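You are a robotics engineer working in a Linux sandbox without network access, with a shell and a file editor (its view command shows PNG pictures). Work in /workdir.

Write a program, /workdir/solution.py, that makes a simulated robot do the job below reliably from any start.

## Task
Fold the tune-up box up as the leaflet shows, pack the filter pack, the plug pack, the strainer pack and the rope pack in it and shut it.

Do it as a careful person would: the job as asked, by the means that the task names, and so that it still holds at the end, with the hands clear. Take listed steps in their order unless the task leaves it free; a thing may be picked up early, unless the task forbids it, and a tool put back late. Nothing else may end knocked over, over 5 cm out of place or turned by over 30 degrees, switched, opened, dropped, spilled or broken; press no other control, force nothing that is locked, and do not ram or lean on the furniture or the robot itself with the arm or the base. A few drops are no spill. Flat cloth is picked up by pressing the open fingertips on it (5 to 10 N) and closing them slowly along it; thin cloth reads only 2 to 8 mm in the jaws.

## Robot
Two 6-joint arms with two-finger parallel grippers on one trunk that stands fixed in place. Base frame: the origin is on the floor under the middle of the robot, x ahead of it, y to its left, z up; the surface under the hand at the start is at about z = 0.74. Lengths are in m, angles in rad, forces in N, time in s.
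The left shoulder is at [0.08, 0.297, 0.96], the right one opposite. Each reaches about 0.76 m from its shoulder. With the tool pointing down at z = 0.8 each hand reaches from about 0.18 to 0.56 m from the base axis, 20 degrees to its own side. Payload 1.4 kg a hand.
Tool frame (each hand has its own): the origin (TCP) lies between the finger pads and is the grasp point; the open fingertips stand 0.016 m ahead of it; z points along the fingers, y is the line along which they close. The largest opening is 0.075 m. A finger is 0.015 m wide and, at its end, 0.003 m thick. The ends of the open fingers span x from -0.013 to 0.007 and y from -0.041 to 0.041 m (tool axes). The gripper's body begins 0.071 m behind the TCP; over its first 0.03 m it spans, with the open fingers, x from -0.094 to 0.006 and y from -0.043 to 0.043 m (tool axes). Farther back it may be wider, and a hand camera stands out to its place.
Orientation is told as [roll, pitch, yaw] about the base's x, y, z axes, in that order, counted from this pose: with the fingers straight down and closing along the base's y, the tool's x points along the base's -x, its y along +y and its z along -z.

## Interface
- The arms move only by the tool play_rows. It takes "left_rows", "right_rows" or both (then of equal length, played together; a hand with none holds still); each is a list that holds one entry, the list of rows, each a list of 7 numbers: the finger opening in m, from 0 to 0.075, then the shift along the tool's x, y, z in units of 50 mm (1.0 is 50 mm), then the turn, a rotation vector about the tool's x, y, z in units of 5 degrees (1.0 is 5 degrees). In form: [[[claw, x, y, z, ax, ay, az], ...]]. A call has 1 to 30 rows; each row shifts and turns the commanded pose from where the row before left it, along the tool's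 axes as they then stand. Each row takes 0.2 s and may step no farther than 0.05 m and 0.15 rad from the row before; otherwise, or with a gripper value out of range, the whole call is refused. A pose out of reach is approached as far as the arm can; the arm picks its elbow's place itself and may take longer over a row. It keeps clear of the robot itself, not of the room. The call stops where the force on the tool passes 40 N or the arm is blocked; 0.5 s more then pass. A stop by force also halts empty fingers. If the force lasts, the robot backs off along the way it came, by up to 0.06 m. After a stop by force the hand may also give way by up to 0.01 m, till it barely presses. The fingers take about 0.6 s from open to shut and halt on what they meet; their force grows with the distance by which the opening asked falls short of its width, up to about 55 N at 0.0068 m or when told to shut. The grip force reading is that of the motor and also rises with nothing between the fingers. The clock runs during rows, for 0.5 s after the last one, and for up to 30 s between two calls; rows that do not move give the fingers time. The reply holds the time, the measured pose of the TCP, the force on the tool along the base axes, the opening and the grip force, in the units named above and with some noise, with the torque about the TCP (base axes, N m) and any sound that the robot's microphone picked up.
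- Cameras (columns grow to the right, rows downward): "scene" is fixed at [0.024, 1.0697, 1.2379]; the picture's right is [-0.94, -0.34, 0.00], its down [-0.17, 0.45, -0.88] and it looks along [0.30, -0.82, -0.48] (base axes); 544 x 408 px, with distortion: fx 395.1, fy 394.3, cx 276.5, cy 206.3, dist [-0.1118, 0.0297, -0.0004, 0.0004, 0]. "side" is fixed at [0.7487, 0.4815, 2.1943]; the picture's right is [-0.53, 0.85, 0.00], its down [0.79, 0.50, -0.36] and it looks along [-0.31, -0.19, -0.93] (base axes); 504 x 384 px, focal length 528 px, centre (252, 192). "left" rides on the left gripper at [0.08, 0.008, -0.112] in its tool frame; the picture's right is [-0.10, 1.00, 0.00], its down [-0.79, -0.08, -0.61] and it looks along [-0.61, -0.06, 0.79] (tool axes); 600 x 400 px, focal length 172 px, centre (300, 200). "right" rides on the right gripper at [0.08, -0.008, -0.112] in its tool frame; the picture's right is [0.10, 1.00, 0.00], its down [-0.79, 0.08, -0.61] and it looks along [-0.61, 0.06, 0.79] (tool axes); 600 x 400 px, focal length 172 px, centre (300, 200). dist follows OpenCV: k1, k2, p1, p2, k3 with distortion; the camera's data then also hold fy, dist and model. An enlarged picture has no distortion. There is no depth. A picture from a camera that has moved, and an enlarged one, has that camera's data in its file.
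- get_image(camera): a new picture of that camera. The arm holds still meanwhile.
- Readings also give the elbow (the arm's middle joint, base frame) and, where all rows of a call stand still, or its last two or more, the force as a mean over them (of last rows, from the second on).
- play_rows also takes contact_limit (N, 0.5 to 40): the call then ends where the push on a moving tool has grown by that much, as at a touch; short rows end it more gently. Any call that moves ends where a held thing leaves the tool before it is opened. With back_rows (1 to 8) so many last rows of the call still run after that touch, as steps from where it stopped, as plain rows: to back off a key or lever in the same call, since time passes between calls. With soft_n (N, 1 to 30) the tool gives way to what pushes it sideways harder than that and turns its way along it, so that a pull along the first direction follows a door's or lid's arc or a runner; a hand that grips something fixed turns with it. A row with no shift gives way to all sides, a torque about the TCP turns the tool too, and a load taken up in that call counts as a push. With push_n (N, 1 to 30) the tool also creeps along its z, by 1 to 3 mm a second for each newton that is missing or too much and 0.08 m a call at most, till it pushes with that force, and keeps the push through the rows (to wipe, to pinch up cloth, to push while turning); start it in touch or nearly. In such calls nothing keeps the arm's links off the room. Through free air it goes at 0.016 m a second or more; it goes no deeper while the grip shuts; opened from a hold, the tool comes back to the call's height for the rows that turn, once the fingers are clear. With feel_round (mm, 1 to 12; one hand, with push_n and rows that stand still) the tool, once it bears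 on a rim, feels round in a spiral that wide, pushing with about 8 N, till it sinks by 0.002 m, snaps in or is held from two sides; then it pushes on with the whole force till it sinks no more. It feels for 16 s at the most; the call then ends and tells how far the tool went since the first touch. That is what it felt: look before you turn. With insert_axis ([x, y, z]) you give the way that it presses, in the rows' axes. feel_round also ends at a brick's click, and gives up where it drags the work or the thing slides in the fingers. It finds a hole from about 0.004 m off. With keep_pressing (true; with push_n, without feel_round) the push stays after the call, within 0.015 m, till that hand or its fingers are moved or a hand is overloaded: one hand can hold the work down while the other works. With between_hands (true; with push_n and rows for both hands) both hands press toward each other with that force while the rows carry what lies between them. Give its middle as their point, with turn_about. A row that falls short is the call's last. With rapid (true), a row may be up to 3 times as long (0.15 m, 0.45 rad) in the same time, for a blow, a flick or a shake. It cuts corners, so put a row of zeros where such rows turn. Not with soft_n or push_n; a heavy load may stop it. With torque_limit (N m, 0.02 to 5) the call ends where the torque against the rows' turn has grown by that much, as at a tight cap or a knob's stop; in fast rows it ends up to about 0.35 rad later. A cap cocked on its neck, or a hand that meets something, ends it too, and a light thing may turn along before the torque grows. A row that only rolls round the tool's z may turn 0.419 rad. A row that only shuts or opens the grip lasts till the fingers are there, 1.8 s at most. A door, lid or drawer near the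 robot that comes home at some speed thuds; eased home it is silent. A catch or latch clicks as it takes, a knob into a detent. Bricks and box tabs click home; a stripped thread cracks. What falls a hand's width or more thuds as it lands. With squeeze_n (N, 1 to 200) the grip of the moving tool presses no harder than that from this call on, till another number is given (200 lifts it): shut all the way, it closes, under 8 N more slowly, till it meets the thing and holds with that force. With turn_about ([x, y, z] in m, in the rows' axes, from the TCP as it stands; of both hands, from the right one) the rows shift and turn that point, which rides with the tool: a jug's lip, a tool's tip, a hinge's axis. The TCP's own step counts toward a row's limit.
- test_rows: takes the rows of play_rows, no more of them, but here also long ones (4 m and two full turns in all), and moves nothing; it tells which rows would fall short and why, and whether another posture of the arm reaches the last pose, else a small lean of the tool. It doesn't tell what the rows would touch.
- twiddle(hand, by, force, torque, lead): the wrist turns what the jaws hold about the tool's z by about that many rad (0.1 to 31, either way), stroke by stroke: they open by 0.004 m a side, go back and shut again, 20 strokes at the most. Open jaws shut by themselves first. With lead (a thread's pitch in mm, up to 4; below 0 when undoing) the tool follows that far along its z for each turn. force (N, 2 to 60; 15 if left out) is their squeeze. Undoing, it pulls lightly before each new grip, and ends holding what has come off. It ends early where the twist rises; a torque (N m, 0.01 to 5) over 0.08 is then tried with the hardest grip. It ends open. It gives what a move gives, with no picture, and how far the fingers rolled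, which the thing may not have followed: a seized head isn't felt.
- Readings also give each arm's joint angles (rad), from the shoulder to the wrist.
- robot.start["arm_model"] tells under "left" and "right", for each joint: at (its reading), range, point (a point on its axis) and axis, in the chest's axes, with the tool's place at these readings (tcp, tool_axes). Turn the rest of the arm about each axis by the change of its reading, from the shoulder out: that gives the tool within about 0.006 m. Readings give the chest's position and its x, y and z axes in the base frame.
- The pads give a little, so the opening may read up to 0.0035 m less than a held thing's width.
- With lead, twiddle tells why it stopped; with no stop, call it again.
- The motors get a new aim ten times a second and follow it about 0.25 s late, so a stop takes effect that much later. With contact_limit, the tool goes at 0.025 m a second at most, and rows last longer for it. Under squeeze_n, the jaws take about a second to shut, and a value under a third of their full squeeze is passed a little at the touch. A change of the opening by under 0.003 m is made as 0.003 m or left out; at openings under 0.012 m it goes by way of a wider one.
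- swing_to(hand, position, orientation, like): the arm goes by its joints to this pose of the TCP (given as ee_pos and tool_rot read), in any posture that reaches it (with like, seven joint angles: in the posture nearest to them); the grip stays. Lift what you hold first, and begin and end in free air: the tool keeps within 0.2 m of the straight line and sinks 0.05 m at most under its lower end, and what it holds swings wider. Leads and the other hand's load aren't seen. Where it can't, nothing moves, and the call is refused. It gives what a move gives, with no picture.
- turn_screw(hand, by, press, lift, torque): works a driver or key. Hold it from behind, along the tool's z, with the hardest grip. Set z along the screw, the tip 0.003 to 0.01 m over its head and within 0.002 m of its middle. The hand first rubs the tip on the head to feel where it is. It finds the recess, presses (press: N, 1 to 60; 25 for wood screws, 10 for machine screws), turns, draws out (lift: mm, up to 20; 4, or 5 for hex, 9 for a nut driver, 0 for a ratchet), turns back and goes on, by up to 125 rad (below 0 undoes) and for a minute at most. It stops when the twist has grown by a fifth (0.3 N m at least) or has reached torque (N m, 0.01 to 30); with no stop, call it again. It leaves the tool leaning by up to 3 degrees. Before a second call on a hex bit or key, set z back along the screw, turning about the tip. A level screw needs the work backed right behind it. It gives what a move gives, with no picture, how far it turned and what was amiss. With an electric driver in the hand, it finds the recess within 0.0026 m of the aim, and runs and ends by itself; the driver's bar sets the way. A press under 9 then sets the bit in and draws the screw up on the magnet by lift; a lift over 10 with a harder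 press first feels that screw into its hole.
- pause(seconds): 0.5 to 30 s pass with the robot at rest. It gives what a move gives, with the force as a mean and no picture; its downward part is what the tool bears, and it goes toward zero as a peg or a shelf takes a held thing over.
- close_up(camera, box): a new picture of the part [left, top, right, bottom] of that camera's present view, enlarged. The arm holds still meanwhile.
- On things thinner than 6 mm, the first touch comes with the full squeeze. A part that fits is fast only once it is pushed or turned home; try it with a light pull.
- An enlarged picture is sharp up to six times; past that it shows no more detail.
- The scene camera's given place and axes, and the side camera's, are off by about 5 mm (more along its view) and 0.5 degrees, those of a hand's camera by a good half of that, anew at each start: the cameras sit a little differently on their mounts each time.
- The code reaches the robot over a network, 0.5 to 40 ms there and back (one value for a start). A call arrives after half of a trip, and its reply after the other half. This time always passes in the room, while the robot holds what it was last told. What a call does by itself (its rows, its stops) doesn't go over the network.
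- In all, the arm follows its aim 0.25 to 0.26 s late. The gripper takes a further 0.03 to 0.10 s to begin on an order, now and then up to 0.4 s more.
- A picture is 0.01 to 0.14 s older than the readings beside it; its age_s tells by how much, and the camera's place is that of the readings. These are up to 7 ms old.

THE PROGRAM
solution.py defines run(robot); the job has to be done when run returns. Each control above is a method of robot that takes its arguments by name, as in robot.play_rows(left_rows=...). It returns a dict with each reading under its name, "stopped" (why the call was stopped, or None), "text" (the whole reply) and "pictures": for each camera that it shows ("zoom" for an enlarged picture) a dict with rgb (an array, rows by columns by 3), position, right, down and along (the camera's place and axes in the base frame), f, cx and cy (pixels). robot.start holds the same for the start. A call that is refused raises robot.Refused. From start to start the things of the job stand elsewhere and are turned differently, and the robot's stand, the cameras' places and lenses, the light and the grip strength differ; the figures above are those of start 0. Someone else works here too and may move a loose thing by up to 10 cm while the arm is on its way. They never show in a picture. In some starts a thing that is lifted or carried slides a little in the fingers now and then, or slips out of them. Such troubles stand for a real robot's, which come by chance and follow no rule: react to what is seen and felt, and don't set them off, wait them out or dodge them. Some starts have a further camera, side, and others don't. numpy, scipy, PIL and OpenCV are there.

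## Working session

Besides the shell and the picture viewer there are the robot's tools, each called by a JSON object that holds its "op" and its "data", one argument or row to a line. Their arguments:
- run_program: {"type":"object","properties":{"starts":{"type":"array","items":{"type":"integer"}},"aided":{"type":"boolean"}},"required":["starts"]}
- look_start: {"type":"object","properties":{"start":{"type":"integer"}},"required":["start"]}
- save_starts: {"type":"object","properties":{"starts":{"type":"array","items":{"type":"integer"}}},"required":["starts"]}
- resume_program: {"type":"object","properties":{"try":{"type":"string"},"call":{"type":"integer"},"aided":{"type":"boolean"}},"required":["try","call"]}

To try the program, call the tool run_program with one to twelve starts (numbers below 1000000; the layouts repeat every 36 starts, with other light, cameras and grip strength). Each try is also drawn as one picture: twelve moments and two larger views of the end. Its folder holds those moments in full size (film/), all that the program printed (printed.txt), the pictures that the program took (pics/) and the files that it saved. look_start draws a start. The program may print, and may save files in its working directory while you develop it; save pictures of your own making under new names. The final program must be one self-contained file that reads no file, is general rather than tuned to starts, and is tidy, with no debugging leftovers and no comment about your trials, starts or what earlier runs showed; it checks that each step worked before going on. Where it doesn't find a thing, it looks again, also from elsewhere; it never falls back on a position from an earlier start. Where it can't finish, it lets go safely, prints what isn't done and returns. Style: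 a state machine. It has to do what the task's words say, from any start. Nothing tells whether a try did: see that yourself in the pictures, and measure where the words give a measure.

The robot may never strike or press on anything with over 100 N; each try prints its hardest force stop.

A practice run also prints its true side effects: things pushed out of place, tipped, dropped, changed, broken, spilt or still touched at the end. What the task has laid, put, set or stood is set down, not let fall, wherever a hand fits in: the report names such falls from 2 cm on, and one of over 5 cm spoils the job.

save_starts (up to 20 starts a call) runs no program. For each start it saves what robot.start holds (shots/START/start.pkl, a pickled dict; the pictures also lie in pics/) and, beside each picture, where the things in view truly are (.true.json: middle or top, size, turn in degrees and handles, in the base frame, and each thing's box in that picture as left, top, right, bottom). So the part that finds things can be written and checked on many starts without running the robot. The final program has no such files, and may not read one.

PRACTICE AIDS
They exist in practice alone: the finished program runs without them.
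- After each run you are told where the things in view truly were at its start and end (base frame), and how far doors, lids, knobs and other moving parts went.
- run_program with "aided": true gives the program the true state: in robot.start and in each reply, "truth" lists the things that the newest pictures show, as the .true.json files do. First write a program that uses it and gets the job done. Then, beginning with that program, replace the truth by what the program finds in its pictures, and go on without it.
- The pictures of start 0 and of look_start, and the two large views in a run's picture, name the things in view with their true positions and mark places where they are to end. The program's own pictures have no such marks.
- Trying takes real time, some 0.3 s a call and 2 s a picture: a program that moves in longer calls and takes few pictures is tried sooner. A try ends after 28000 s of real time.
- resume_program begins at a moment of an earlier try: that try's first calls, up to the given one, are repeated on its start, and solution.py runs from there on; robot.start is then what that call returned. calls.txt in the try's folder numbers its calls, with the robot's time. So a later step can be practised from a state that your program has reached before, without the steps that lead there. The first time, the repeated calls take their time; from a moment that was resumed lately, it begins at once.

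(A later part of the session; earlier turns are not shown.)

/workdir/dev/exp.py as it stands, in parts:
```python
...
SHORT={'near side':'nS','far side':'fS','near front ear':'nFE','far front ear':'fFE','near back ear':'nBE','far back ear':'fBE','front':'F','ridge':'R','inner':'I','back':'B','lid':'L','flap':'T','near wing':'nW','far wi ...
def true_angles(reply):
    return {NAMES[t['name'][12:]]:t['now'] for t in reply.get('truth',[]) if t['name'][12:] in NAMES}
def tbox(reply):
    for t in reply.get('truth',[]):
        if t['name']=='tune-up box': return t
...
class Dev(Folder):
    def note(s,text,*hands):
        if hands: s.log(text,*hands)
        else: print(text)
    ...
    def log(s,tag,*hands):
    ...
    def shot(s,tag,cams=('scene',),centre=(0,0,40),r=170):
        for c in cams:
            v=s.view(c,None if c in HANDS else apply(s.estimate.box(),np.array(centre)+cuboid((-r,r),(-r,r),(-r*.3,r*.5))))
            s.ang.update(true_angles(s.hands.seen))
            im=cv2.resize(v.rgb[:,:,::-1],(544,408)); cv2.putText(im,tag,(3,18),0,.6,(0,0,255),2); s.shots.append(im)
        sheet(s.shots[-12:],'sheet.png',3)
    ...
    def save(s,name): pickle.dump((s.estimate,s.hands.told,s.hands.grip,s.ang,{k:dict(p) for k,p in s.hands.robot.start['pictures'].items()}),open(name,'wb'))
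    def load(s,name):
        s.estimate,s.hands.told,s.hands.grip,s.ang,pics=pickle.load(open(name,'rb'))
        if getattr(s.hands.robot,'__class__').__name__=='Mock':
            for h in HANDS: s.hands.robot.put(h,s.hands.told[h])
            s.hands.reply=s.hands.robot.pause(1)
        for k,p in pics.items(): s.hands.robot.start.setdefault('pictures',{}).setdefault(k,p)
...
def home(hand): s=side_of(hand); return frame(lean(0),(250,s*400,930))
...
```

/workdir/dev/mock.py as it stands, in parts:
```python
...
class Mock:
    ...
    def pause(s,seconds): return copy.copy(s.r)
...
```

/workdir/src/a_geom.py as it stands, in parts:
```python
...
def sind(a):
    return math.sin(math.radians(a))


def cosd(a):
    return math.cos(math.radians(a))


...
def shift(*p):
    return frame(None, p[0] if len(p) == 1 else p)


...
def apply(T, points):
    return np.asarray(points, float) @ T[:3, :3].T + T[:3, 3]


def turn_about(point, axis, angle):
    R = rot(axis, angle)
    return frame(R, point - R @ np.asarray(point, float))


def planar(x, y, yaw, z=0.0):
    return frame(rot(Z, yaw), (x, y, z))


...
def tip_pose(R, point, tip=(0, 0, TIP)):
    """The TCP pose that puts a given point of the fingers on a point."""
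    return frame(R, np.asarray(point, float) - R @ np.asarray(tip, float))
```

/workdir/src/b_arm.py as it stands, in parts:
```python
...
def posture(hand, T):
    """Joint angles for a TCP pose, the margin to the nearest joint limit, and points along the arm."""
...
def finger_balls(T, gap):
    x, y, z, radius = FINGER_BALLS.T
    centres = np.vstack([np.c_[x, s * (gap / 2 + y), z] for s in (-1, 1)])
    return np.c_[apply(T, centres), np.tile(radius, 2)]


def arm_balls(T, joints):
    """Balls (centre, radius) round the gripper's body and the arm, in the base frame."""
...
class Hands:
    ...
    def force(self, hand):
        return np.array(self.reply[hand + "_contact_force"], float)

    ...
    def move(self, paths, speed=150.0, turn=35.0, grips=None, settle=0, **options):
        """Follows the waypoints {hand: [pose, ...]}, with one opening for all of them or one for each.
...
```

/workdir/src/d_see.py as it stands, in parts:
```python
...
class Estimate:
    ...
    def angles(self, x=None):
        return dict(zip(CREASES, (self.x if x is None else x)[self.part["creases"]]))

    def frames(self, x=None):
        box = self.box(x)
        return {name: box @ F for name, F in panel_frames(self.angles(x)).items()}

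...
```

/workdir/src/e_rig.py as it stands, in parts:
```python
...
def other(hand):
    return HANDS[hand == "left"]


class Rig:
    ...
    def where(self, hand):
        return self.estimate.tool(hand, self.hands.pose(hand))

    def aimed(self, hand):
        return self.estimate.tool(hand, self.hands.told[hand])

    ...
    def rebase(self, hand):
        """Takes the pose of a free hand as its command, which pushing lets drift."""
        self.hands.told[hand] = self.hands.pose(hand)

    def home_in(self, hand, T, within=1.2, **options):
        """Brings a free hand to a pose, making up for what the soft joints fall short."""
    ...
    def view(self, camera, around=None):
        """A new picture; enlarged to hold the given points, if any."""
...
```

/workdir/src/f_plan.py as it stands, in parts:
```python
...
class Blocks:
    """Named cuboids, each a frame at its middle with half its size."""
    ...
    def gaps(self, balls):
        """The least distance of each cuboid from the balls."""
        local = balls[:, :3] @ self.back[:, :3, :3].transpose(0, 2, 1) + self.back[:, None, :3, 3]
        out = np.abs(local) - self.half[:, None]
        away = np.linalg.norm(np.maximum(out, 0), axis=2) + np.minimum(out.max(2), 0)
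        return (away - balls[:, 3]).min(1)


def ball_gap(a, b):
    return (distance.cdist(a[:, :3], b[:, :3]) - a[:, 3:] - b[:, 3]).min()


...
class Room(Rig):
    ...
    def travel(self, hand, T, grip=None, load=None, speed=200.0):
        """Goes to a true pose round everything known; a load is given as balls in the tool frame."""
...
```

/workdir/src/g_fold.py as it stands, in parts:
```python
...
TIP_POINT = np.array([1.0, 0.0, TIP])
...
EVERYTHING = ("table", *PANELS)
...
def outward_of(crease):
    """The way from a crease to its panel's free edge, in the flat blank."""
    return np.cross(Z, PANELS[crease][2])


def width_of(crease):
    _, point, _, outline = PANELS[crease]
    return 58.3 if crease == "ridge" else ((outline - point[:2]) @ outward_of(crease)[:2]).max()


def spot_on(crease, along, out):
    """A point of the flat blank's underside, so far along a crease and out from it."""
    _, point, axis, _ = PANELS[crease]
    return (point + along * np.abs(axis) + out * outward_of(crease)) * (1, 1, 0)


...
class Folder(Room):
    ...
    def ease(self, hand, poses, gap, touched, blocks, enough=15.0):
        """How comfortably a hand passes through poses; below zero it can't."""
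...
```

```bash
cd /workdir; cat src/g_fold.py dev/exp.py dev/mock.py dev/util.py; cat solution.py
```

```text
from f_plan import *


# ---------------------------------------------------------------- folding

TIP_POINT = np.array([1.0, 0.0, TIP])
TIP_CORNERS = cuboid((-6, 6), (-3, 3), (0,))
EVERYTHING = ("table", *PANELS)


def leaning(tilt, toward, camera):
    """Tool orientation that leans from the vertical toward one heading, with the camera toward another."""
    return rot(rot(Z, toward) @ Y, tilt) @ aim(-Z, rot(Z, camera) @ X)


def leanings(tilts):
    return [(tilt, leaning(tilt, toward, camera)) for tilt in tilts for camera in range(0, 360, 45)
            for toward in (range(0, 360, 45) if tilt else (0,))]


def outward_of(crease):
    """The way from a crease to its panel's free edge, in the flat blank."""
    return np.cross(Z, PANELS[crease][2])


def width_of(crease):
    _, point, _, outline = PANELS[crease]
    return 58.3 if crease == "ridge" else ((outline - point[:2]) @ outward_of(crease)[:2]).max()


def spot_on(crease, along, out):
    """A point of the flat blank's underside, so far along a crease and out from it."""
    _, point, axis, _ = PANELS[crease]
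    return (point + along * np.abs(axis) + out * outward_of(crease)) * (1, 1, 0)


class Pinch:
    """Open fingers astride a crease: one stands on the flat card, the other at the free edge."""

    def __init__(self, estimate, hand, crease, along, side, pitch):
        self.estimate, self.hand, self.crease = estimate, hand, crease
        self.along, self.side, self.pitch = along, side, pitch

    def axes(self):
        """The point under the inner pad, the crease's axis and the way out to the free edge."""
        parent, _, axis, _ = PANELS[self.crease]
        F = self.estimate.frames()[parent]
        inset = OPEN - 4.5 - width_of(self.crease) * cosd(min(40.0, 0.8 * self.estimate.angles()[self.crease]))
        point = apply(F, spot_on(self.crease, self.along, -inset) + CARD * Z)
        return point, F[:3, :3] @ axis, F[:3, :3] @ outward_of(self.crease)

    def inner_tip(self, R, gap):
        return np.interp(self.pitch, (-5, 5), (-5, 7)), -np.sign(R[:, 1] @ self.axes()[2]) * gap / 2, TIP

    def pose(self, roll, gap=OPEN, height=0.0):
        point, axis, _ = self.axes()
        R = aim(-Z, self.side * axis) @ rot(Y, self.pitch)
        return tip_pose(rot(axis, roll) @ R, point + height * Z, self.inner_tip(R, gap))


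class Folder(Room):
    # -- choosing postures

    def ease(self, hand, poses, gap, touched, blocks, enough=15.0):
        """How comfortably a hand passes through poses; below zero it can't."""
        least = enough
        for T, around in zip(poses, blocks if isinstance(blocks, list) else itertools.repeat(blocks)):
            if posture(hand, T)[1] < -3:
                return -99.0
            least = min(least, self.joint_room(hand, T) - 5, self.room(hand, T, gap, around, touched))
            if least < 0:
                return -99.0
        return least

    def best(self, rated, what):
        score, choice = max(rated, key=lambda option: option[0], default=(-99.0, None))
        self.note(f"best {what}: {score:.1f}")
        if score < -50:
            raise Trouble("no room to " + what)
        return choice

    def holds(self, hand, panel, near, blocks):
        """Ways to hold a flat panel down, each as (ease, cost, pose)."""
        F = self.estimate.frames()[panel]
        outline = PANELS[panel][3]
        ways = []
        for spot in itertools.product(*np.linspace(outline.min(0) + 30, outline.max(0) - 30, 4).T):
            cost = 0.03 * np.linalg.norm(np.subtract(spot, near[:2]))
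            for tilt, R in leanings((0, 15, 30)):
                if R[1, 2] * side_of(hand) < 0.01:
                    T = tip_pose(R, apply(F, (*spot, CARD)), TIP_POINT)
                    ways.append((self.ease(hand, [T] * len(blocks), 0, (panel,), blocks), cost + 0.15 * tilt, T))
        return [way for way in ways if way[0] >= 0]

    def plan_together(self, works, panel, near, blocks, what):
        """Picks one of the works (ease, cost, hand, poses, openings, details) and a hold for the other hand."""
        rated = []
        for hand in HANDS:
            own = sorted((w for w in works if w[2] == hand and w[0] >= 0), key=lambda w: w[1] - w[0])[:40]
            holds = self.holds(other(hand), panel, near, blocks) if own else []
            holder = [coarse_balls(other(hand), T, 0) for _, _, T in holds]
            for work in own:
                swept = np.vstack([coarse_balls(hand, T, gap) for T, gap in zip(work[3], work[4])])
                for (ease, cost, T), balls in zip(holds, holder):
                    least = min(work[0], ease, ball_gap(swept, balls) - 12)
                    if least >= 0:
                        rated.append((least - cost - work[1], (hand, T, work[5])))
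        return self.best(rated, what)

    # -- holding the blank down

    def hold_down(self, hand, T, force=14):
        self.travel(hand, shift(0, 0, 45) @ T, grip=0)
        self.home_in(hand, shift(0, 0, 5) @ T, within=3)
        self.go(hand, settle=6, push_n=force)
        self.note("hold", hand)

    def lift_off(self, hand, height=60.0, **options):
        self.go(hand, shift(0, 0, height) @ self.aimed(hand), speed=100, **options)
        self.rebase(hand)

    # -- prising a panel off the table

    def plan_pinch(self, creases, hands):
        blocks, rated = self.blocks(), []
        for crease, hand, side, pitch in itertools.product(creases, hands, (-1, 1), (-20, -10, 0, 10, 20)):
            middle, span = (237, 25) if "wing" in crease else (0, 20 if crease == "ridge" else 50)
            for along in (middle - span, middle, middle + span):
                p = Pinch(self.estimate, hand, crease, along, side, pitch)
                poses = [p.pose(-3, height=35), p.pose(-3, height=-8), p.pose(28, 60, -8), p.pose(28, 30, 25)]
                rated.append((self.ease(hand, poses, OPEN, EVERYTHING, blocks, 25) - 0.25 * abs(pitch), p))
        return self.best(rated, "pinch the " + " or ".join(creases))

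    def _roll(self, p, by, push, bias=0.0, **options):
        """Rolls the hand about its inner fingertip, which keeps pressing."""
        hand, T = p.hand, self.where(p.hand)
        tip = p.inner_tip(T[:3, :3], self.hands.gap(hand))
        pose = turn_about(apply(T, tip), p.axes()[1], by) @ self.aimed(hand) @ shift(0, np.sign(tip[1]) * bias, 0)
        self.go(hand, pose, push_n=push, turn=30, **options)

    def prise(self, p, push=24):
        """One stroke: squeezes the free edge and rolls it up. Returns whether the fingers caught the edge."""
        hand = p.hand
        flat = self.estimate.angles()[p.crease] < 7
        roll = -3.0 if flat else 0.0
        self.travel(hand, p.pose(roll, height=35), grip=OPEN)
        self.look(hand)
        self.home_in(hand, p.pose(roll, height=5))
        self.go(hand, settle=7, push_n=push)
        for _ in range(6 if flat else 0):
            torque = np.dot(self.hands.reply[hand + "_wrist_torque"], p.axes()[1])
            if 1000 * torque < 28 * self.hands.force(hand)[2]:
                break
            self._roll(p, 0.8, push, settle=1)
        self.go(hand, grip=50, settle=3, squeeze_n=16, push_n=push)
        self.note("shut", hand)
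        caught = self.hands.gap(hand) > 53 or not flat
        gap = OPEN
        for _ in range(3 if caught else 0):
            closed, gap = gap - self.hands.gap(hand), self.hands.gap(hand)
            self._roll(p, 7.5, push, bias=7 + closed / 2, grip=max(gap - 16, 20))
            self.note("roll", hand)
        if caught:
            self.hands.pause(6)
        T = self.aimed(hand)
        self.go(hand, shift(*(25 * Z + 12 * p.axes()[2])) @ T, grip=self.hands.gap(hand), squeeze_n=200)
        self.rebase(hand)
        self.go(hand, p.pose(5, height=35), grip=[OPEN])
        self.disturbed(p.crease)
        return caught

    # -- pushing a panel over

    def touching(self, R, angles, panel, spot):
        """The pose in which the closed fingers touch a panel's outer face at a spot, or else its free edge."""
        F = self.estimate.box() @ panel_frames({**self.estimate.angles(), **angles})[panel]
        normal = -F[:3, 2]
        T = tip_pose(R, apply(F, spot) - normal * (TIP_CORNERS @ R.T @ normal).min(), TIP_POINT)
        away = normal if normal[2] > 0 else unit(normal * (1, 1, 0))
        slab = Blocks({panel: panel_block(panel, F)})
        balls = finger_balls(T, 0)
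        for step in np.arange(0, 60, 0.75):
            if slab.gaps(balls + np.r_[step * away, 0])[0] > -0.5:
                break
        return shift(step * away) @ T

    def sweep_pose(self, crease, along, R, angle):
        width = width_of(crease)
        out = 0.72 * width
        if not crease.endswith("ear") and angle < 70:
            out = np.interp(angle, (45, 70), (max(width - 9 / sind(angle), 1 / sind(angle)), out))
        return self.touching(R, {crease: angle}, crease, spot_on(crease, along, out))

    def plan_sweep(self, crease, places, first, last, held):
        angles = np.linspace(first, last, 5)
        blocks = [self.blocks({crease: a}) for a in angles]
        works = []
        for along, (tilt, R) in itertools.product(places, leanings((0, 15, 30))):
            ends = [tip_pose(R, apply(self.estimate.box() @ panel_frames({**self.estimate.angles(), crease: a})[crease],
                                      spot_on(crease, along, 40))) for a in (first, last)]
            hands = [h for h in HANDS if min(posture(h, T)[1] for T in ends) > 0]
            poses = [self.sweep_pose(crease, along, R, a) for a in angles] if hands else []
            for hand in hands:
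                ease = self.ease(hand, poses, 0, (crease, "table", held), blocks)
                works.append((ease, 0.1 * tilt, hand, poses, [0] * len(poses), (along, R)))
        return self.plan_together(works, held, spot_on(crease, np.mean(places), 0), blocks[::2], "fold the " + crease)
import sys; sys.path.insert(0,'/workdir/src'); sys.path.insert(0,'/workdir/dev')
from g_fold import *
from util import draw,sheet,true_box
import pickle,os,copy
from scipy.spatial import ConvexHull
np.set_printoptions(precision=1,suppress=True,linewidth=200)
NAMES={'left side':'near side','right side':'far side','left front ear':'near front ear','right front ear':'far front ear','left back ear':'near back ear','right back ear':'far back ear','front wall':'front','wall top':'ridge','inner wall':'inner','back wall':'back','lid':'lid','lid flap':'flap','left lid wing':'near wing','right lid wing':'far wing'}
SHORT={'near side':'nS','far side':'fS','near front ear':'nFE','far front ear':'fFE','near back ear':'nBE','far back ear':'fBE','front':'F','ridge':'R','inner':'I','back':'B','lid':'L','flap':'T','near wing':'nW','far wing':'fW'}
def true_angles(reply):
    return {NAMES[t['name'][12:]]:t['now'] for t in reply.get('truth',[]) if t['name'][12:] in NAMES}
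def tbox(reply):
    for t in reply.get('truth',[]):
        if t['name']=='tune-up box': return t
def ints(v): return ','.join(f'{x:.0f}' for x in v)
def fmt(a): return ' '.join(f'{SHORT[k]}={a[k]:.0f}' for k in CREASES if k in a and abs(a[k])>.5)
class Dev(Folder):
    def note(s,text,*hands):
        if hands: s.log(text,*hands)
        else: print(text)
    def __init__(s,robot):
        if 'left_ee_pos' not in robot.start: robot.start=robot.pause(seconds=0.5)
        super().__init__(robot); mv=s.hands.move
        def loud(*a,**k):
            r=mv(*a,**k)
            if r: print('   !!',r[:150])
            return r
        s.hands.move=loud; s.shots=[]; s.ang={}; s.ang.update(true_angles(robot.start))
    def log(s,tag,*hands):
        r=s.hands.reply; a=true_angles(r); s.ang.update(a); b=tbox(r); out=f"{tag} {fmt(a)}"
        if b: out+=f" box={b['centre'][0]*1e3:.0f},{b['centre'][1]*1e3:.0f},{b['yaw']:.0f}"+(f" z{b['centre'][2]*1e3:.0f} tilt{b['tilt']}" if b['tilt'] or b['centre'][2]>.7435 else '')
        for h in hands:
            T=inv(s.estimate.box())@s.where(h); Bx=s.estimate.box()[:3,:3]
            out+=f" | {h[0]} {ints(apply(T,(1,0,TIP)))} F={ints(Bx.T@s.hands.force(h))} g={s.hands.gap(h):.1f}/{r[h+'_grip_force']:.0f}N"
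        for k in r:
            if 'sound' in k or 'heard' in k: out+=f' {k}={r[k]}'
        print(out)
    def shot(s,tag,cams=('scene',),centre=(0,0,40),r=170):
        for c in cams:
            v=s.view(c,None if c in HANDS else apply(s.estimate.box(),np.array(centre)+cuboid((-r,r),(-r,r),(-r*.3,r*.5))))
            s.ang.update(true_angles(s.hands.seen))
            im=cv2.resize(v.rgb[:,:,::-1],(544,408)); cv2.putText(im,tag,(3,18),0,.6,(0,0,255),2); s.shots.append(im)
        sheet(s.shots[-12:],'sheet.png',3)
    def sync(s):
        b=tbox(s.hands.reply) or tbox(getattr(s.hands,"seen",{}))
        if not b: return
        s.estimate.x[s.estimate.part['place']]=[b['centre'][0]*1e3,b['centre'][1]*1e3,b['yaw']]
        for k,v in s.ang.items(): s.estimate.x[s.estimate.crease_index(k)]=v
    def save(s,name): pickle.dump((s.estimate,s.hands.told,s.hands.grip,s.ang,{k:dict(p) for k,p in s.hands.robot.start['pictures'].items()}),open(name,'wb'))
    def load(s,name):
        s.estimate,s.hands.told,s.hands.grip,s.ang,pics=pickle.load(open(name,'rb'))
        if getattr(s.hands.robot,'__class__').__name__=='Mock':
            for h in HANDS: s.hands.robot.put(h,s.hands.told[h])
            s.hands.reply=s.hands.robot.pause(1)
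        for k,p in pics.items(): s.hands.robot.start.setdefault('pictures',{}).setdefault(k,p)
def lean(yaw,pitch=0,roll=0): return rot(Z,yaw)@rot(Y,-pitch)@rot(X,roll)@TOOL_DOWN
def home(hand): s=side_of(hand); return frame(lean(0),(250,s*400,930))
def calibrate(R):
    E=R.estimate; R.sync(); c=E.box()[:3,3]
    for hand in HANDS:
        s=side_of(hand); R.swing(other(hand),home(other(hand)))
        for i,(dx,dy,z,yaw,pitch,roll) in enumerate([(-60,0,880,-20,0,0),(0,-50,800,-40,20,0),(0,-50,800,-40,45,0),(0,0,800,-90,30,0),(-30,0,800,-40,10,35),(-30,0,800,-40,10,-35),(-60,60,800,30,0,0),(-100,0,800,-120,0,0)]):
            T=frame(lean(s*yaw,pitch,s*roll),(c[0]+dx,c[1]+s*dy,z))
            if posture(hand,T)[1]<3 or not R.swing(hand,T): continue
            b=R.where(hand); sh=E.fit([R.view(hand)]); print(hand,i,round(sh,2),R.where(hand)[:3,3]-b[:3,3])
        R.swing(hand,frame(lean(-s*40),(c[0],c[1]+10,785)))
        v=R.view(hand,apply(R.where(hand),cuboid((-12,25),(-60,60),(16,)))); print(E.fit_fingertips(v,R.hands.gap(hand)),E.x[E.part[hand,'mount']])
        print(E.fit([R.view(hand)]))
        R.swing(hand,home(hand))
    for c in ('scene','side'):
        print(c,E.fit([R.view(c,np.vstack(panel_slabs(E.frames())))]),E.x[E.part[c]])

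def press(R,hand,Rb,uv,z=CARD,force=12,grip=0):
    B=R.estimate.box(); T=lambda h:B@tip_pose(Rb,(*uv,z+h))
    R.go(hand,T(25),grip=grip); R.go(hand,T(5),speed=60)
    R.go(hand,T(-8),speed=15,contact_limit=3); R.log('touch',hand)
    if force: R.go(hand,shift(0,0,-force/2.5)@R.aimed(hand),speed=20); R.log('press',hand)

def tips(R,hand,T):
    E=R.estimate
    print('swing',R.swing(hand,T))
    v=R.view(hand,apply(R.where(hand),cuboid((-12,25),(-60,60),(16,)))); print(E.fit_fingertips(v,R.hands.gap(hand)),E.x[E.part[hand,'mount']])
    print(E.fit([R.view(hand)]))
def refit(R,hand):
    b=R.where(hand); sh=R.estimate.fit([R.view(hand)]); print('refit',hand,round(sh,2),R.where(hand)[:3,3]-b[:3,3])
def touch(R,hand,Rb,uv,z,force=6,tip=(0,0,TIP),grip=0):
    """returns the height at which the surface was felt"""
    B=R.estimate.box(); T=lambda h:B@tip_pose(Rb,(*uv,h),tip)
    R.go(hand,T(z+12),grip=grip,speed=80); h=z-3
    for i in range(6):
        R.go(hand,T(h),speed=25,settle=2); f=R.hands.force(hand)[2]; m=apply(inv(B)@R.where(hand),tip)[2]
        if f>4 and m-h>2: break
        h-=3
    s=m+0.15*f; print(f'touch {hand} expected {z} felt {s:.1f} F={f}')
    R.go(hand,T(s-force/1.7),speed=25,settle=2)
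    return s
"""dry run: python3 dev/mock.py [state.pkl]  (kinematics only)"""
import sys,pickle,os,runpy,copy; sys.path.insert(0,'/workdir/src'); sys.path.insert(0,'/workdir/dev')
from b_arm import *
class Mock:
    class Refused(Exception): pass
    mock=True
    def __init__(s):
        s.start=pickle.load(open('/workdir/shots/21/start.pkl','rb')); s.r=dict(s.start); s.r['stopped']=None; s.r['text']=''; s.n=0
        s.start['stopped']=None
        s.T={h:Hands(s).pose(h) for h in HANDS}
    def put(s,h,T):
        s.T[h]=T; s.r[h+'_ee_pos']=(T[:3,3]/1000).tolist(); s.r[h+'_tool_rot']=Rotation.from_matrix(T[:3,:3]@TOOL_DOWN).as_euler('xyz').tolist()
    def play_rows(s,**k):
        s.n+=1; assert set(k)<={'left_rows','right_rows','contact_limit','back_rows','soft_n','push_n','keep_pressing','torque_limit','squeeze_n','turn_about','rapid'},k
        for h in HANDS:
            if h+'_rows' in k:
                rows=k[h+'_rows'][0]; assert 1<=len(rows)<=30
                T=s.T[h]
                for r in rows:
                    assert 0<=r[0]<=.075 and np.linalg.norm(r[1:4])<=1 and np.linalg.norm(r[4:])*5<=8.59,r
                    T=T@frame(from_rotvec(np.array(r[4:])*5),np.array(r[1:4])*50)
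                s.put(h,T); s.r[h+'_finger_gap']=max(rows[-1][0],.003); s.r[h+'_contact_force']=[0,0,k.get('push_n',.1)]
        s.r['time']+=1; return copy.copy(s.r)
    def pause(s,seconds): return copy.copy(s.r)
    def swing_to(s,hand,position,orientation,like):
        s.put(hand,frame(Rotation.from_euler('xyz',orientation).as_matrix()@TOOL_DOWN,np.array(position)*1e3)); return copy.copy(s.r)
    def pic(s,c):
        p=dict(s.start['pictures'][c])
        if c in HANDS:
            C=s.T[c]@camera_mount(c); p.update(position=C[:3,3]/1e3,right=C[:3,0],down=C[:3,1],along=C[:3,2],rgb=p['rgb']*0)
        return p
    def get_image(s,camera): return {'pictures':{camera:s.pic(camera)}}
    def close_up(s,camera,box): return {'pictures':{'zoom':s.pic(camera)}}
if __name__=='__main__':
    os.makedirs('/tmp/mock',exist_ok=True); os.chdir('/tmp/mock')
    m=Mock(); runpy.run_path('/workdir/solution.py')['run'](m); print('calls',m.n)
import sys,pickle,json,glob; sys.path.insert(0,'/workdir/src')
from d_see import *
def draw(view,B,angles={},pose=None,im=None,col=(0,255,0),k=1):
    if im is None: im=cv2.resize(view.rgb[:,:,::-1],None,fx=k,fy=k,interpolation=cv2.INTER_CUBIC)
    F=panel_frames(angles)
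    for n,(pa,pt,ax,o) in PANELS.items():
        P=apply(B@F[n],np.c_[o,np.full(len(o),CARD)])
        for a,b in zip(P,np.roll(P,-1,0)):
            S=np.linspace(a,b,8); c=apply(inv(view.pose if pose is None else pose),S); S=S[c[:,2]>20]
            if len(S)>1: cv2.polylines(im,[np.round(((view.project(S,pose)+.5)*k-.5)*16).astype(np.int32)],False,col,1,cv2.LINE_AA,4)
    return im
def sheet(ims,path,cols=3,size=None):
    size=size or ims[0].shape[1::-1]
    ims=[cv2.resize(i,size,interpolation=cv2.INTER_AREA if i.shape[1]>size[0] else cv2.INTER_CUBIC) for i in ims]
    while len(ims)%cols: ims.append(ims[0]*0)
    cv2.imwrite(path,np.vstack([np.hstack(ims[i:i+cols]) for i in range(0,len(ims),cols)]))
def true_box(th):
    b=th['tune-up box']; return planar(b['centre'][0]*1e3,b['centre'][1]*1e3,b['yaw'],TABLE_Z)
import sys; sys.path.insert(0,'/workdir/dev')
from exp import *
def run(robot):
  global robot_; robot_=robot
  try: go(robot)
  except Trouble as e: print(e)
def go(robot):
    R=Dev(robot); R.load('/workdir/dev/s21a.pkl'); E=R.estimate; H=R.hands
    for h in HANDS: R.rebase(h)
    E.x[E.part['place']]=(432,-137,-4); E.x[E.crease_index('flap')]=54; B=E.box()
    R.go('left',shift(0,0,70)@R.aimed('left'),grip=75)
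    Rh=aim(rot(X,25)@-Z,-X)
    R.travel('right',B@tip_pose(Rh,(0,175,30)),grip=30); R.go('right',B@tip_pose(Rh,(0,175,8)),settle=1); R.go('right',settle=6,push_n=15,keep_pressing=True); R.log('hold','right')
    h='left'; Rp=aim(rot(X,-15)@-Z,-Y)
    def at(th,r=36):
        d=np.array([0,cosd(th),sind(th)]); n=np.array([0,sind(th),-cosd(th)])
        return B@tip_pose(Rp,np.array([0,302.3,1.5])+r*d+3*n,(1,0,TIP))
    Rp=aim(rot(X,-15)@-Z,-X)
    R.travel(h,shift(0,0,50)@at(40,50),grip=0); R.go(h,shift(0,15,0)@at(40),settle=1)
    for top,hold in ((120,0),(140,0),(140,30),(140,90),(160,0),(185,0),(185,30)):
        R.go(h,*[at(t) for t in np.linspace(50,top,8)],speed=40,settle=2); R.log(f'top {top}',h)
        for k in range(hold//30): H.reply=robot.pause(seconds=30); R.log('held',h)
        R.go(h,*[at(t) for t in np.linspace(top,40,8)],speed=40,settle=2); R.log('back',h)
    H.reply=robot.pause(seconds=30); R.log('later',h)
    H.reply=robot.pause(seconds=30); R.log('later',h)
```

View /workdir/start0/pics/000_scene.png

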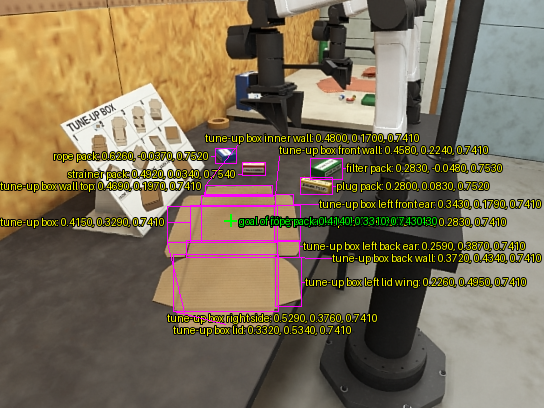

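```bash
cd /workdir; ls view | head -50; ls runs; cat dev/summ.py; python3 dev/summ.py 2>/dev/null | head -40; python3 -c "
import json;d=json.load(open('shots/21/pics/'+sorted(__import__('os').listdir('shots/21/pics'))[0]));print(d)"; ls shots/21 shots/21/pics; nproc; free -g
```

```text
m1.png
rect.png
003_start4
004_start4
005_start2
006_start2
007_start21
007_start3
008_start3
008_start39
009_start3
010_start3
011_start3
012_start21
013_start21
014_start21
015_start21
016_start21
017_start21
018_start21
019_start21
020_start21
021_start21
022_start21
023_start21
024_start21
025_start21
026_start21
027_start21
028_start21
029_start21
030_start21
import pickle, json, glob, numpy as np
for s in range(36):
    d=pickle.load(open(f'shots/{s}/start.pkl','rb'))
    th={}
    for f in glob.glob(f'shots/{s}/pics/*.true.json'):
        for t in json.load(open(f))['things']: th[t['name']]=t
    print(s, list(d['pictures']), 'scene', d['pictures']['scene']['position'], d['pictures']['scene']['rgb'].shape, round(d['pictures']['scene']['f']), 'chest', d['chest position'], 'L',d['left_ee_pos'],'R',d['right_ee_pos'])
    for n,t in th.items():
        if 'moves' in t: continue
        print('    ',n,t.get('centre',t.get('top')),t['size'],t['yaw'])
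0 ['scene', 'right', 'left', 'side'] scene [0.024  1.0697 1.2379] (408, 544, 3) 395 chest [-0.0001, -0.0, 0.9602] L [0.2948, 0.2637, 0.9826] R [0.3022, -0.3872, 0.9505]
     tune-up box [0.415, 0.329, 0.741] [0.193, 0.173, 0.003] 22.0
     filter pack [0.283, -0.048, 0.753] [0.1, 0.052, 0.026] -109.0
     tune-up box inside [0.414, 0.331, 0.743] [0.166, 0.136] 22.0
     plug pack [0.28, 0.083, 0.752] [0.088, 0.025, 0.025] 173.0
     strainer pack [0.492, 0.034, 0.754] [0.07, 0.03, 0.028] -161.0
     rope pack [0.626, -0.037, 0.752] [0.066, 0.05, 0.024] -42.0
1 ['scene', 'right', 'left', 'side'] scene [0.2353 1.0002 1.1589] (408, 544, 3) 422 chest [0.0001, -0.0, 0.96] L [0.3267, 0.2241, 0.9523] R [0.2807, -0.431, 0.986]
     tune-up box [0.517, 0.214, 0.741] [0.193, 0.173, 0.003] 13.0
     filter pack [0.341, -0.065, 0.753] [0.1, 0.052, 0.026] -76.0
     tune-up box inside [0.516, 0.216, 0.743] [0.166, 0.136] 13.0
     plug pack [0.622, -0.106, 0.752] [0.088, 0.025, 0.025] -93.0
     strainer pack [0.319, 0.145, 0.754] [0.07, 0.03, 0.028] -40.0
     rope pack [0.526, -0.139, 0.752] [0.066, 0.05, 0.024] 126.0
2 ['scene', 'right', 'left', 'side'] scene [0.2768 0.8628 1.2826] (408, 544, 3) 385 chest [0.0, 0.0001, 0.9599] L [0.3245, 0.08, 0.9532] R [0.3661, -0.2903, 0.9527]
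     tune-up box [0.485, 0.116, 0.741] [0.193, 0.173, 0.003] 5.0
     filter pack [0.423, -0.396, 0.753] [0.1, 0.052, 0.026] 60.0
     tune-up box inside [0.485, 0.117, 0.743] [0.166, 0.136] 5.0
     plug pack [0.42, -0.161, 0.752] [0.088, 0.025, 0.025] 97.0
     strainer pack [0.507, -0.188, 0.754] [0.07, 0.03, 0.028] -98.0
     rope pack [0.612, -0.254, 0.752] [0.066, 0.05, 0.024] -96.0
3 ['scene', 'right', 'left', 'side'] scene [0.1111 0.8184 1.1859] (408, 544, 3) 417 chest [-0.0, -0.0001, 0.9599] L [0.3224, 0.0811, 0.953] R [0.3475, -0.1881, 0.9528]
     tune-up box [0.398, 0.047, 0.741] [0.193, 0.173, 0.003] 8.0
     filter pack [0.348, -0.268, 0.753] [0.1, 0.052, 0.026] -137.0
     tune-up box inside [0.398, 0.049, 0.743] [0.166, 0.136] 8.0
     plug pack [0.463, -0.219, 0.752] [0.088, 0.025, 0.025] 44.0
     strainer pack [0.611, 0.101, 0.754] [0.07, 0.03, 0.028] 136.0
     rope pack [0.67, -0.192, 0.752] [0.066, 0.05, 0.024] -39.0
4 ['scene', 'right', 'left', 'side'] scene [0.1055 0.966  1.0758] (408, 544, 3) 486 chest [0.0, -0.0, 0.96] L [0.2674, 0.0603, 0.9722] R [0.3735, -0.253, 0.9519]
     tune-up box [0.298, 0.097, 0.741] [0.193, 0.173, 0.003] 1.0
     filter pack [0.349, -0.167, 0.753] [0.1, 0.052, 0.026] 23.0
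     tune-up box inside [0.298, 0.099, 0.743] [0.166, 0.136] 1.0
     plug pack [0.458, -0.183, 0.752] [0.088, 0.025, 0.025] -67.0
     strainer pack [0.506, -0.09, 0.754] [0.07, 0.03, 0.028] -19.0
     rope pack [0.556, -0.212, 0.752] [0.066, 0.05, 0.024] 162.0
5 ['scene', 'right', 'left', 'side'] scene [0.0062 0.9233 1.0604] (408, 544, 3) 453 chest [-0.0, -0.0001, 0.96] L [0.3584, 0.1668, 0.9518] R [0.3212, -0.095, 0.952]
     tune-up box [0.534, 0.224, 0.741] [0.193, 0.173, 0.003] 19.0
     filter pack [0.471, -0.102, 0.753] [0.1, 0.052, 0.026] 166.0
     tune-up box inside [0.533, 0.226, 0.743] [0.166, 0.136] 19.0
     plug pack [0.592, -0.051, 0.752] [0.088, 0.025, 0.025] -124.0
{'position': [0.1913, 0.0407, 1.0631], 'right': [0.1006, 0.9949, -0.0022], 'down': [0.7831, -0.0778, 0.617], 'along': [0.6137, -0.0638, -0.7869], 'f': 171.8, 'cx': 300.0, 'cy': 200.0, 'age_s': 0.039}
shots/21:
pics
start.pkl

shots/21/pics:
000_left.json
000_left.png
000_left.true.json
000_right.json
000_right.png
000_right.true.json
000_scene.json
000_scene.png
000_scene.true.json
000_side.json
000_side.png
000_side.true.json
2
               total        used        free      shared  buff/cache   available
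Mem:               3           0           3           0           0           3
Swap:              0           0           0
```

```bash
cd /workdir; cat > dev/feas.py <<'E'
import sys; sys.path.insert(0,'/workdir/dev')
from exp import *
from mock import Mock
R=Folder(Mock()); E=R.estimate; trunk=Blocks({"trunk":TRUNK})
def ok(hand,T):
    _,m,j=posture(hand,T)
    if m<8: return False
    b=arm_balls(T,j); f=finger_balls(T,3)
    return min(trunk.gaps(b)[0],ball_gap(b,FIXED_BALLS),(b[:,2]-b[:,3]).min()-743,(f[:,2]-f[:,3]).min()-743+5)>6
def pose(B,crease,along,side,pitch,ang,r=18):
    _,pt,ax,_=PANELS[crease]; out=outward_of(crease)
    Rr=rot(ax,ang-90)@aim(-Z,side*ax)@rot(Y,pitch)
    p=pt+along*abs(ax)+rot(ax,ang)@out*r
    return B@tip_pose(Rr,p,TIP_POINT)
for st in [(x,y,yaw) for x in (360,400,440) for y in (-120,0,120) for yaw in (0,)]:
    B=planar(*st,740); line=f'{st}: '
    for c in ('near side','far side','near wing','far wing','flap','ridge'):
        best=(0,)
        for hand,side,pitch in itertools.product(HANDS,(-1,1),(-20,0,20,35)):
            al=237 if 'wing' in c else 0
            if not ok(hand,pose(B,c,al,side,pitch,90)): continue
            hi=90
            while hi<170 and ok(hand,pose(B,c,al,side,pitch,hi+5)): hi+=5
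            lo=90
            while lo>55 and ok(hand,pose(B,c,al,side,pitch,lo-5,40)): lo-=5
            best=max(best,(min(hi,160)-max(lo,65)-abs(pitch)*.05,lo,hi,hand[0],side,pitch))
        line+=f'{SHORT[c]}:{" ".join(map(str,best[1:])):18s}|'
    print(line)
E
python3 dev/feas.py
```

```text
(360, -120, 0): nS:75 140 r -1 -20   |fS:80 150 r 1 0      |nW:75 140 l 1 -20    |fW:80 150 l -1 0     |T:55 150 l -1 -20   |R:55 150 r 1 0      |
(360, 0, 0): nS:75 135 r -1 -20   |fS:80 150 r 1 -20    |nW:75 140 l -1 0     |fW:75 145 l -1 0     |T:55 150 l -1 0     |R:55 145 r 1 -20    |
(360, 120, 0): nS:75 140 l 1 -20    |fS:80 150 l -1 0     |nW:75 140 l 1 0      |fW:75 145 l 1 0      |T:55 150 l -1 0     |R:65 150 l 1 -20    |
(400, -120, 0): nS:65 135 r -1 -20   |fS:80 150 r -1 0     |nW:65 135 l 1 -20    |fW:80 150 l 1 0      |T:55 150 l -1 -20   |R:55 150 r 1 -20    |
(400, 0, 0): nS:65 130 r -1 -20   |fS:90 150 r 1 -20    |nW:65 130 l 1 0      |fW:80 150 l 1 0      |T:55 150 l -1 0     |R:55 145 r 1 -20    |
(400, 120, 0): nS:65 135 l 1 -20    |fS:80 150 l 1 0      |nW:65 130 l -1 0     |fW:80 150 l 1 0      |T:55 150 l -1 0     |R:70 150 l 1 -20    |
(440, -120, 0): nS:65 130 r 1 20     |fS:85 150 r -1 0     |nW:65 130 l -1 20    |fW:85 150 l 1 0      |T:55 150 l -1 -20   |R:55 150 r 1 -20    |
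(440, 0, 0): nS:60 125 r -1 -20   |fS:                  |nW:60 130 l -1 20    |fW:85 150 l 1 0      |T:55 150 l -1 -20   |R:55 140 r 1 -20    |
(440, 120, 0): nS:65 130 l -1 20    |fS:85 150 l 1 0      |nW:60 130 l 1 20     |fW:85 150 l 1 0      |T:60 150 l -1 0     |R:75 150 l 1 -20    |
```

```bash
cd /workdir; cp src/g_fold.py dev/old_g_fold.py; python3 - <<'E'
s=open('src/g_fold.py').read()
a=s.index('class Pinch:'); b=s.index('class Folder(Room):')
s=s[:a]+'''class Straddle:
    """Open fingers astride a crease: the inner one stands on the flat card, the outer one beyond the free edge."""

    def __init__(self, estimate, hand, crease, along, side, pitch):
        self.estimate, self.hand, self.crease = estimate, hand, crease
        self.along, self.side, self.pitch = along, side, pitch
        self.place()

    def place(self):
        """Lays out the inner fingertip's spot, as far from the crease as the opening allows."""
        parent, _, axis, _ = PANELS[self.crease]
        F = self.estimate.frames()[parent]
        self.angle, self.width = self.estimate.angles()[self.crease], width_of(self.crease)
        spare = 4.5 if self.angle < FLAT else 6.0
        self.inset = min(0.85 * self.width, OPEN - spare - self.width * cosd(0.88 * self.angle))
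        self.point = apply(F, spot_on(self.crease, self.along, -self.inset) + CARD * Z)
        self.axis, self.out = F[:3, :3] @ axis, F[:3, :3] @ outward_of(self.crease)
        self.upright = aim(-Z, self.side * self.axis) @ rot(Y, self.pitch)

    def inner_tip(self, gap):
        return np.interp(self.pitch, (-5, 5), (-5, 7)), -np.sign(self.upright[:, 1] @ self.out) * gap / 2, TIP

    def pose(self, roll, gap=OPEN, height=0.0, inward=0.0):
        return tip_pose(rot(self.axis, roll) @ self.upright, self.point + height * Z - inward * self.out,
                        self.inner_tip(gap))

    def gap_for(self, angle, roll):
        """The opening at which the outer fingertip holds the panel at an angle."""
        return (self.inset * sind(angle) + CARD / 2 * (1 + cosd(angle))) / sind(angle - roll)


'''+s[b:]
s=s.replace('EVERYTHING = ("table", *PANELS)','EVERYTHING = ("table", *PANELS)\nFLAT = 7.0')
a=s.index('    # -- prising a panel off'); b=s.index('    # -- pushing a panel over')
s=s[:a]+'''    # -- folding a panel up with one hand

    def plan_straddle(self, creases, hands):
        blocks, rated = self.blocks(), []
        for crease, hand, side, pitch in itertools.product(creases, hands, (-1, 1), (-20, -10, 0, 10, 20)):
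            middle, span = (237, 25) if "wing" in crease else (0, 20 if crease == "ridge" else 50)
            for along in (middle - span, middle, middle + span):
                p = Straddle(self.estimate, hand, crease, along, side, pitch)
                poses = [p.pose(-3, height=40), p.pose(-3, height=-8), p.pose(38, 60, -8, 10), p.pose(38, 20, -8, 10)]
                rated.append((self.ease(hand, poses, OPEN, EVERYTHING, blocks, 25) - 0.25 * abs(pitch)
                              - 0.02 * abs(along - middle), p))
        return self.best(rated, "fold the " + " or ".join(creases))

    def _roll(self, p, by, push, bias=0.0, **options):
        """Rolls the hand about its inner fingertip, which keeps pressing."""
        hand = p.hand
        tip = p.inner_tip(self.hands.gap(hand))
        pose = turn_about(apply(self.where(hand), tip), p.axis, by) @ self.aimed(hand)
        self.go(hand, pose @ shift(0, np.sign(tip[1]) * bias, 0), push_n=push, turn=30, **options)

    def prise(self, p, push=24):
        """Squeezes the edge of a flat panel and rolls it off the table."""
        hand = p.hand
        self.home_in(hand, p.pose(-3, height=5))
        self.go(hand, settle=7, push_n=push)
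        for _ in range(6):
            torque = np.dot(self.hands.reply[hand + "_wrist_torque"], p.axis)
            if 1000 * torque < 28 * self.hands.force(hand)[2]:
                break
            self._roll(p, 0.8, push, settle=1)
        self.go(hand, grip=50, settle=3, squeeze_n=16, push_n=push)
        self.note("shut", hand)
        if self.hands.gap(hand) > 53:
            gap = OPEN
            for _ in range(3):
                closed, gap = gap - self.hands.gap(hand), self.hands.gap(hand)
                self._roll(p, 7.5, push, bias=7 + closed / 2, grip=max(gap - 16, 20))
                self.note("roll", hand)
            self.hands.pause(15)
        self.go(hand, shift(25 * Z + 12 * p.out) @ self.aimed(hand), grip=self.hands.gap(hand), squeeze_n=200)
        self.rebase(hand)
        self.go(hand, p.pose(5, height=40), grip=[OPEN])

    def clamp(self, p, peak, roll=35.0, depth=12.0):
        """Holds the card down with one finger and bends a raised panel over with the other."""
        hand = p.hand
        self.home_in(hand, p.pose(0, height=6))
        self.go(hand, p.pose(0, height=-depth), speed=40, settle=1)
        self.note("pressed", hand)
        peak = min(peak, 90 + roll + math.degrees(math.asin(min(1.0, (p.inset * cosd(roll) - 10) / p.width))))
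        stages = [(r, p.gap_for(90 + r, r) + 4) for r in np.linspace(0, roll, 5)] + [(roll, p.gap_for(peak, roll))]
        for r, least in stages:
            gap = max(least, self.hands.gap(hand) - 14) if (r, least) != stages[-1] or self.hands.gap(hand) > 52 else least
            self.go(hand, p.pose(r, gap, -depth, 0.2 * r), grip=[gap], speed=30, turn=20, settle=2, squeeze_n=14)
            self.note(f"roll {r:.0f} gap {gap:.0f}", hand)
        self.hands.pause(20)
        self.note("held", hand)
        gap = self.hands.gap(hand)
        self.go(hand, p.pose(roll, gap, -3), grip=gap, speed=40)
        self.go(hand, p.pose(roll, OPEN, -3), p.pose(0, OPEN, 6), grip=[OPEN, OPEN], speed=60, turn=30, squeeze_n=200)
        self.note("open", hand)
        self.go(hand, p.pose(0, height=50))

    def stroke(self, p, peak):
        self.travel(p.hand, p.pose(0, height=max(40, p.width * sind(p.angle) + 12)), grip=OPEN)
        self.look(p.hand)
        p.place()
        if p.angle < FLAT:
            self.prise(p)
        else:
            self.clamp(p, peak)
        self.disturbed(p.crease)

'''+s[b:]
open('src/g_fold.py','w').write(s)
s=open('dev/exp.py').read()
s=s.replace("    def sync(s):","""    def look(s,hand):
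        s.keep(hand); s.sync()
    def keep(s,cam,around=None):
        v=s.view(cam,around); s.ang.update(true_angles(s.hands.seen)); s.k=getattr(s,'k',0)+1
        pickle.dump(dict(view=v,est=copy.deepcopy(s.estimate),ang=dict(s.ang),box=tbox(s.hands.seen),truth=s.hands.seen.get('truth')),open(f'v{s.k:03d}.pkl','wb')); return v
    def disturbed(s,*creases):
        s.log('after'); s.sync()
    def sync(s):""")
open('dev/exp.py','w').write(s)
E
cat > solution.py <<'E'
import sys; sys.path.insert(0,'/workdir/dev')
from exp import *
def run(robot):
  try: go(robot)
  except Trouble as e: print(e)
def go(robot):
    R=Dev(robot); R.load('/workdir/dev/s21a.pkl'); E=R.estimate; H=R.hands
    for h in HANDS: R.rebase(h)
    R.move({h:[shift(0,0,70)@R.aimed(h)] for h in HANDS}); R.sync()
    R.travel('right',home('right'),grip=75)
    p=R.plan_straddle(['near side'],['left']); print(p.along,p.side,p.pitch)
    for k in range(4):
        R.stroke(p,150); p.place()
    R.shot('end'); R.save('a.pkl')
E
python3 dev/mock.py | tail -5
```

```text
shut  | l -117,56,4 F=0,0,24 g=50.0/0N
after 
shut  | l -117,56,4 F=0,0,24 g=50.0/0N
after 
calls 26
```

{"op": "resume_program", "data": {
  "try": "015_start21",
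  "call": 54,
  "aided": true
}}

```text
start 21: the program ran to its end; ended at 202 s after 62 calls; force stops 4, the hardest at 43 N; side effects: none; picture: runs/031_start21/film.png
truly, at the start (base frame, m): tune-up box middle [0.462, 0.039, 0.741], turned -1.0 degrees; filter pack middle [0.372, -0.276, 0.753], turned 173.0 degrees; tune-up box inside top [0.462, 0.041, 0.743], turned -1.0 degrees; plug pack middle [0.489, -0.223, 0.752], turned 16.0 degrees; strainer pack middle [0.621, -0.353, 0.754], turned 8.0 degrees; rope pack middle [0.631, -0.236, 0.752], turned -141.0 degrees; tune-up box left side middle [0.339, 0.042, 0.741], turned to 0.0 degrees (shut 90.0, open 0.0); tune-up box left front ear middle [0.337, -0.071, 0.741], turned to -0.0 degrees (shut 90.0, open 0.0); tune-up box left back ear middle [0.341, 0.154, 0.741], turned to 0.0 degrees (shut 90.0, open 0.0); tune-up box front wall middle [0.46, -0.074, 0.741], turned to -0.0 degrees (shut 90.0, open 0.0); tune-up box back wall middle [0.464, 0.153, 0.741], turned to -0.0 degrees (shut 90.0, open 0.0); tune-up box wall top middle [0.459, -0.104, 0.741], turned to -0.0 degrees (shut 90.0, open 0.0); tune-up box left lid wing middle [0.354, 0.266, 0.741], turned to 0.0 degrees (shut 90.0, open 0.0); tune-up box inner wall middle [0.459, -0.133, 0.741], turned to -0.0 degrees (shut 90.0, open 0.0); tune-up box lid middle [0.466, 0.261, 0.741], turned to 0.0 degrees (shut 90.0, open 0.0); tune-up box right side middle [0.585, 0.037, 0.741], turned to 0.0 degrees (shut 90.0, open 0.0)
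truly, at the end (base frame, m): tune-up box middle [0.469, 0.041, 0.742], turned 1.0 degrees; filter pack middle [0.372, -0.276, 0.753], turned 173.0 degrees; tune-up box inside top [0.469, 0.043, 0.743], turned 1.0 degrees; plug pack middle [0.489, -0.223, 0.752], turned 16.0 degrees; strainer pack middle [0.621, -0.353, 0.754], turned 8.0 degrees; rope pack middle [0.631, -0.236, 0.752], turned -141.0 degrees; tune-up box left back ear middle [0.363, 0.151, 0.767], turned to 0.0 degrees (shut 90.0, open 0.0); tune-up box left side middle [0.366, 0.039, 0.767], turned to 75.8 degrees (shut 90.0, open 0.0); tune-up box back wall middle [0.466, 0.154, 0.742], turned to -0.0 degrees (shut 90.0, open 0.0); tune-up box left lid wing middle [0.351, 0.263, 0.742], turned to 0.0 degrees (shut 90.0, open 0.0); tune-up box left front ear middle [0.368, -0.074, 0.767], turned to 0.0 degrees (shut 90.0, open 0.0); tune-up box lid middle [0.463, 0.262, 0.741], turned to -0.0 degrees (shut 90.0, open 0.0); tune-up box front wall middle [0.471, -0.072, 0.742], turned to 0.1 degrees (shut 90.0, open 0.0); tune-up box wall top middle [0.472, -0.102, 0.742], turned to -0.0 degrees (shut 90.0, open 0.0); tune-up box right back ear middle [0.589, 0.156, 0.742], turned to 0.0 degrees (shut 90.0, open 0.0); tune-up box right side middle [0.592, 0.044, 0.742], turned to 0.0 degrees (shut 90.0, open 0.0)
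truly, parts that move: tune-up box left side turns from 90 (shut) to 0 (open) degrees: 0 at the start, 0 to 128 on the way, 75.8 at the end; tune-up box left front ear turns from 90 (shut) to 0 (open) degrees: -0 at the start, -0 to -0 on the way, 0 at the end; tune-up box left back ear turns from 90 (shut) to 0 (open) degrees: 0 at the start, 0 to 0 on the way, 0 at the end; tune-up box front wall turns from 90 (shut) to 0 (open) degrees: -0 at the start, -0 to 0.1 on the way, 0.1 at the end; tune-up box back wall turns from 90 (shut) to 0 (open) degrees: -0 at the start, -0 to 0.1 on the way, -0 at the end; tune-up box wall top turns from 90 (shut) to 0 (open) degrees: -0 at the start, -0 to -0 on the way, -0 at the end; tune-up box left lid wing turns from 90 (shut) to 0 (open) degrees: 0 at the start, 0 to 0 on the way, 0 at the end; tune-up box inner wall turns from 90 (shut) to 0 (open) degrees: -0 at the start, -0 to -0 on the way, -0 at the end
 nS=8 box=461,39,-1
   !! stopped in row 4 (left hand): the force on the tool passed its limit at 43 N (the readings are from after the stop); the commanded pose is now the mea
pressed nS=8 box=461,39,-1 | l -118,56,6 F=1,-2,5 g=74.9/0N
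   !! stopped in row 6 (left hand): the force on the tool passed its limit at 42 N (the readings are from after the stop); the commanded pose is now the mea
roll 0 gap 61 nS=9 box=461,39,-1 | l -116,56,6 F=2,-1,7 g=67.9/5N
roll 9 gap 54 nS=22 box=461,38,-1 | l -117,57,6 F=-3,4,31 g=66.1/15N
roll 18 gap 52 nS=35 box=461,38,-1 | l -114,57,12 F=-0,2,29 g=64.0/11N
roll 26 gap 50 nS=38 box=464,39,-1 | l -113,56,17 F=4,2,21 g=51.4/5N
roll 35 gap 37 nS=46 box=465,39,-1 | l -109,57,20 F=-2,0,16 g=48.3/10N
roll 35 gap 13 nS=49 box=465,39,-1 | l -107,58,20 F=-3,1,16 g=48.3/12N
held nS=49 box=465,39,-1 | l -107,58,21 F=-1,-1,16 g=48.3/11N
open nS=25 box=467,39,-1 | l -127,57,8 F=-0,-2,3 g=74.9/0N
after nS=25 box=468,39,-1
pressed nS=25 box=468,39,-1 | l -116,58,-1 F=-8,4,37 g=74.2/0N
   !! stopped in row 4 (left hand): the force on the tool passed its limit at 40 N (the readings are from after the stop); the commanded pose is now the mea
roll 0 gap 60 nS=27 box=468,39,-1 | l -111,56,5 F=-3,1,17 g=68.6/6N
roll 9 gap 55 nS=41 box=468,39,-1 | l -113,58,4 F=-3,1,38 g=65.1/14N
roll 18 gap 51 nS=56 box=468,39,-1 | l -110,57,9 F=-0,3,30 g=61.2/10N
roll 26 gap 47 nS=63 box=471,39,-1 | l -109,56,15 F=5,3,25 g=48.6/5N
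roll 35 gap 35 nS=70 box=473,39,-1 | l -105,56,18 F=-1,1,18 g=44.1/12N
roll 35 gap 15 nS=72 box=473,39,0 | l -103,56,18 F=-1,2,20 g=44.1/12N
held nS=72 box=473,39,0 | l -104,56,18 F=-0,1,19 g=43.7/12N
open nS=39 box=474,41,0 | l -128,57,7 F=-4,1,20 g=74.2/0N
after nS=39 box=475,41,0
pressed nS=39 box=475,41,0 | l -110,57,-2 F=-8,5,35 g=74.2/0N
   !! stopped in row 3 (left hand): the force on the tool passed its limit at 41 N (the readings are from after the stop); the commanded pose is now the mea
roll 0 gap 60 nS=43 box=475,40,0 | l -104,56,4 F=-3,2,17 g=66.8/0N
roll 9 gap 53 nS=68 box=475,40,0 | l -102,57,1 F=-5,2,34 g=54.2/0N
roll 18 gap 40 nS=91 box=475,40,0 | l -93,56,5 F=1,3,29 g=41.6/0N
roll 26 gap 28 nS=114 box=475,40,0 | l -84,55,8 F=6,1,26 g=26.6/0N
roll 35 gap 25 nS=120 box=475,40,0 | l -81,54,10 F=5,2,23 g=26.6/0N
roll 35 gap 18 nS=128 box=472,40,1 | l -83,54,9 F=4,2,19 g=17.8/1N
held nS=128 box=470,41,1 | l -84,54,9 F=3,1,17 g=17.8/0N
open nS=76 box=468,41,1 | l -120,56,7 F=-4,-1,16 g=74.5/0N
after nS=76 box=469,41,1
```

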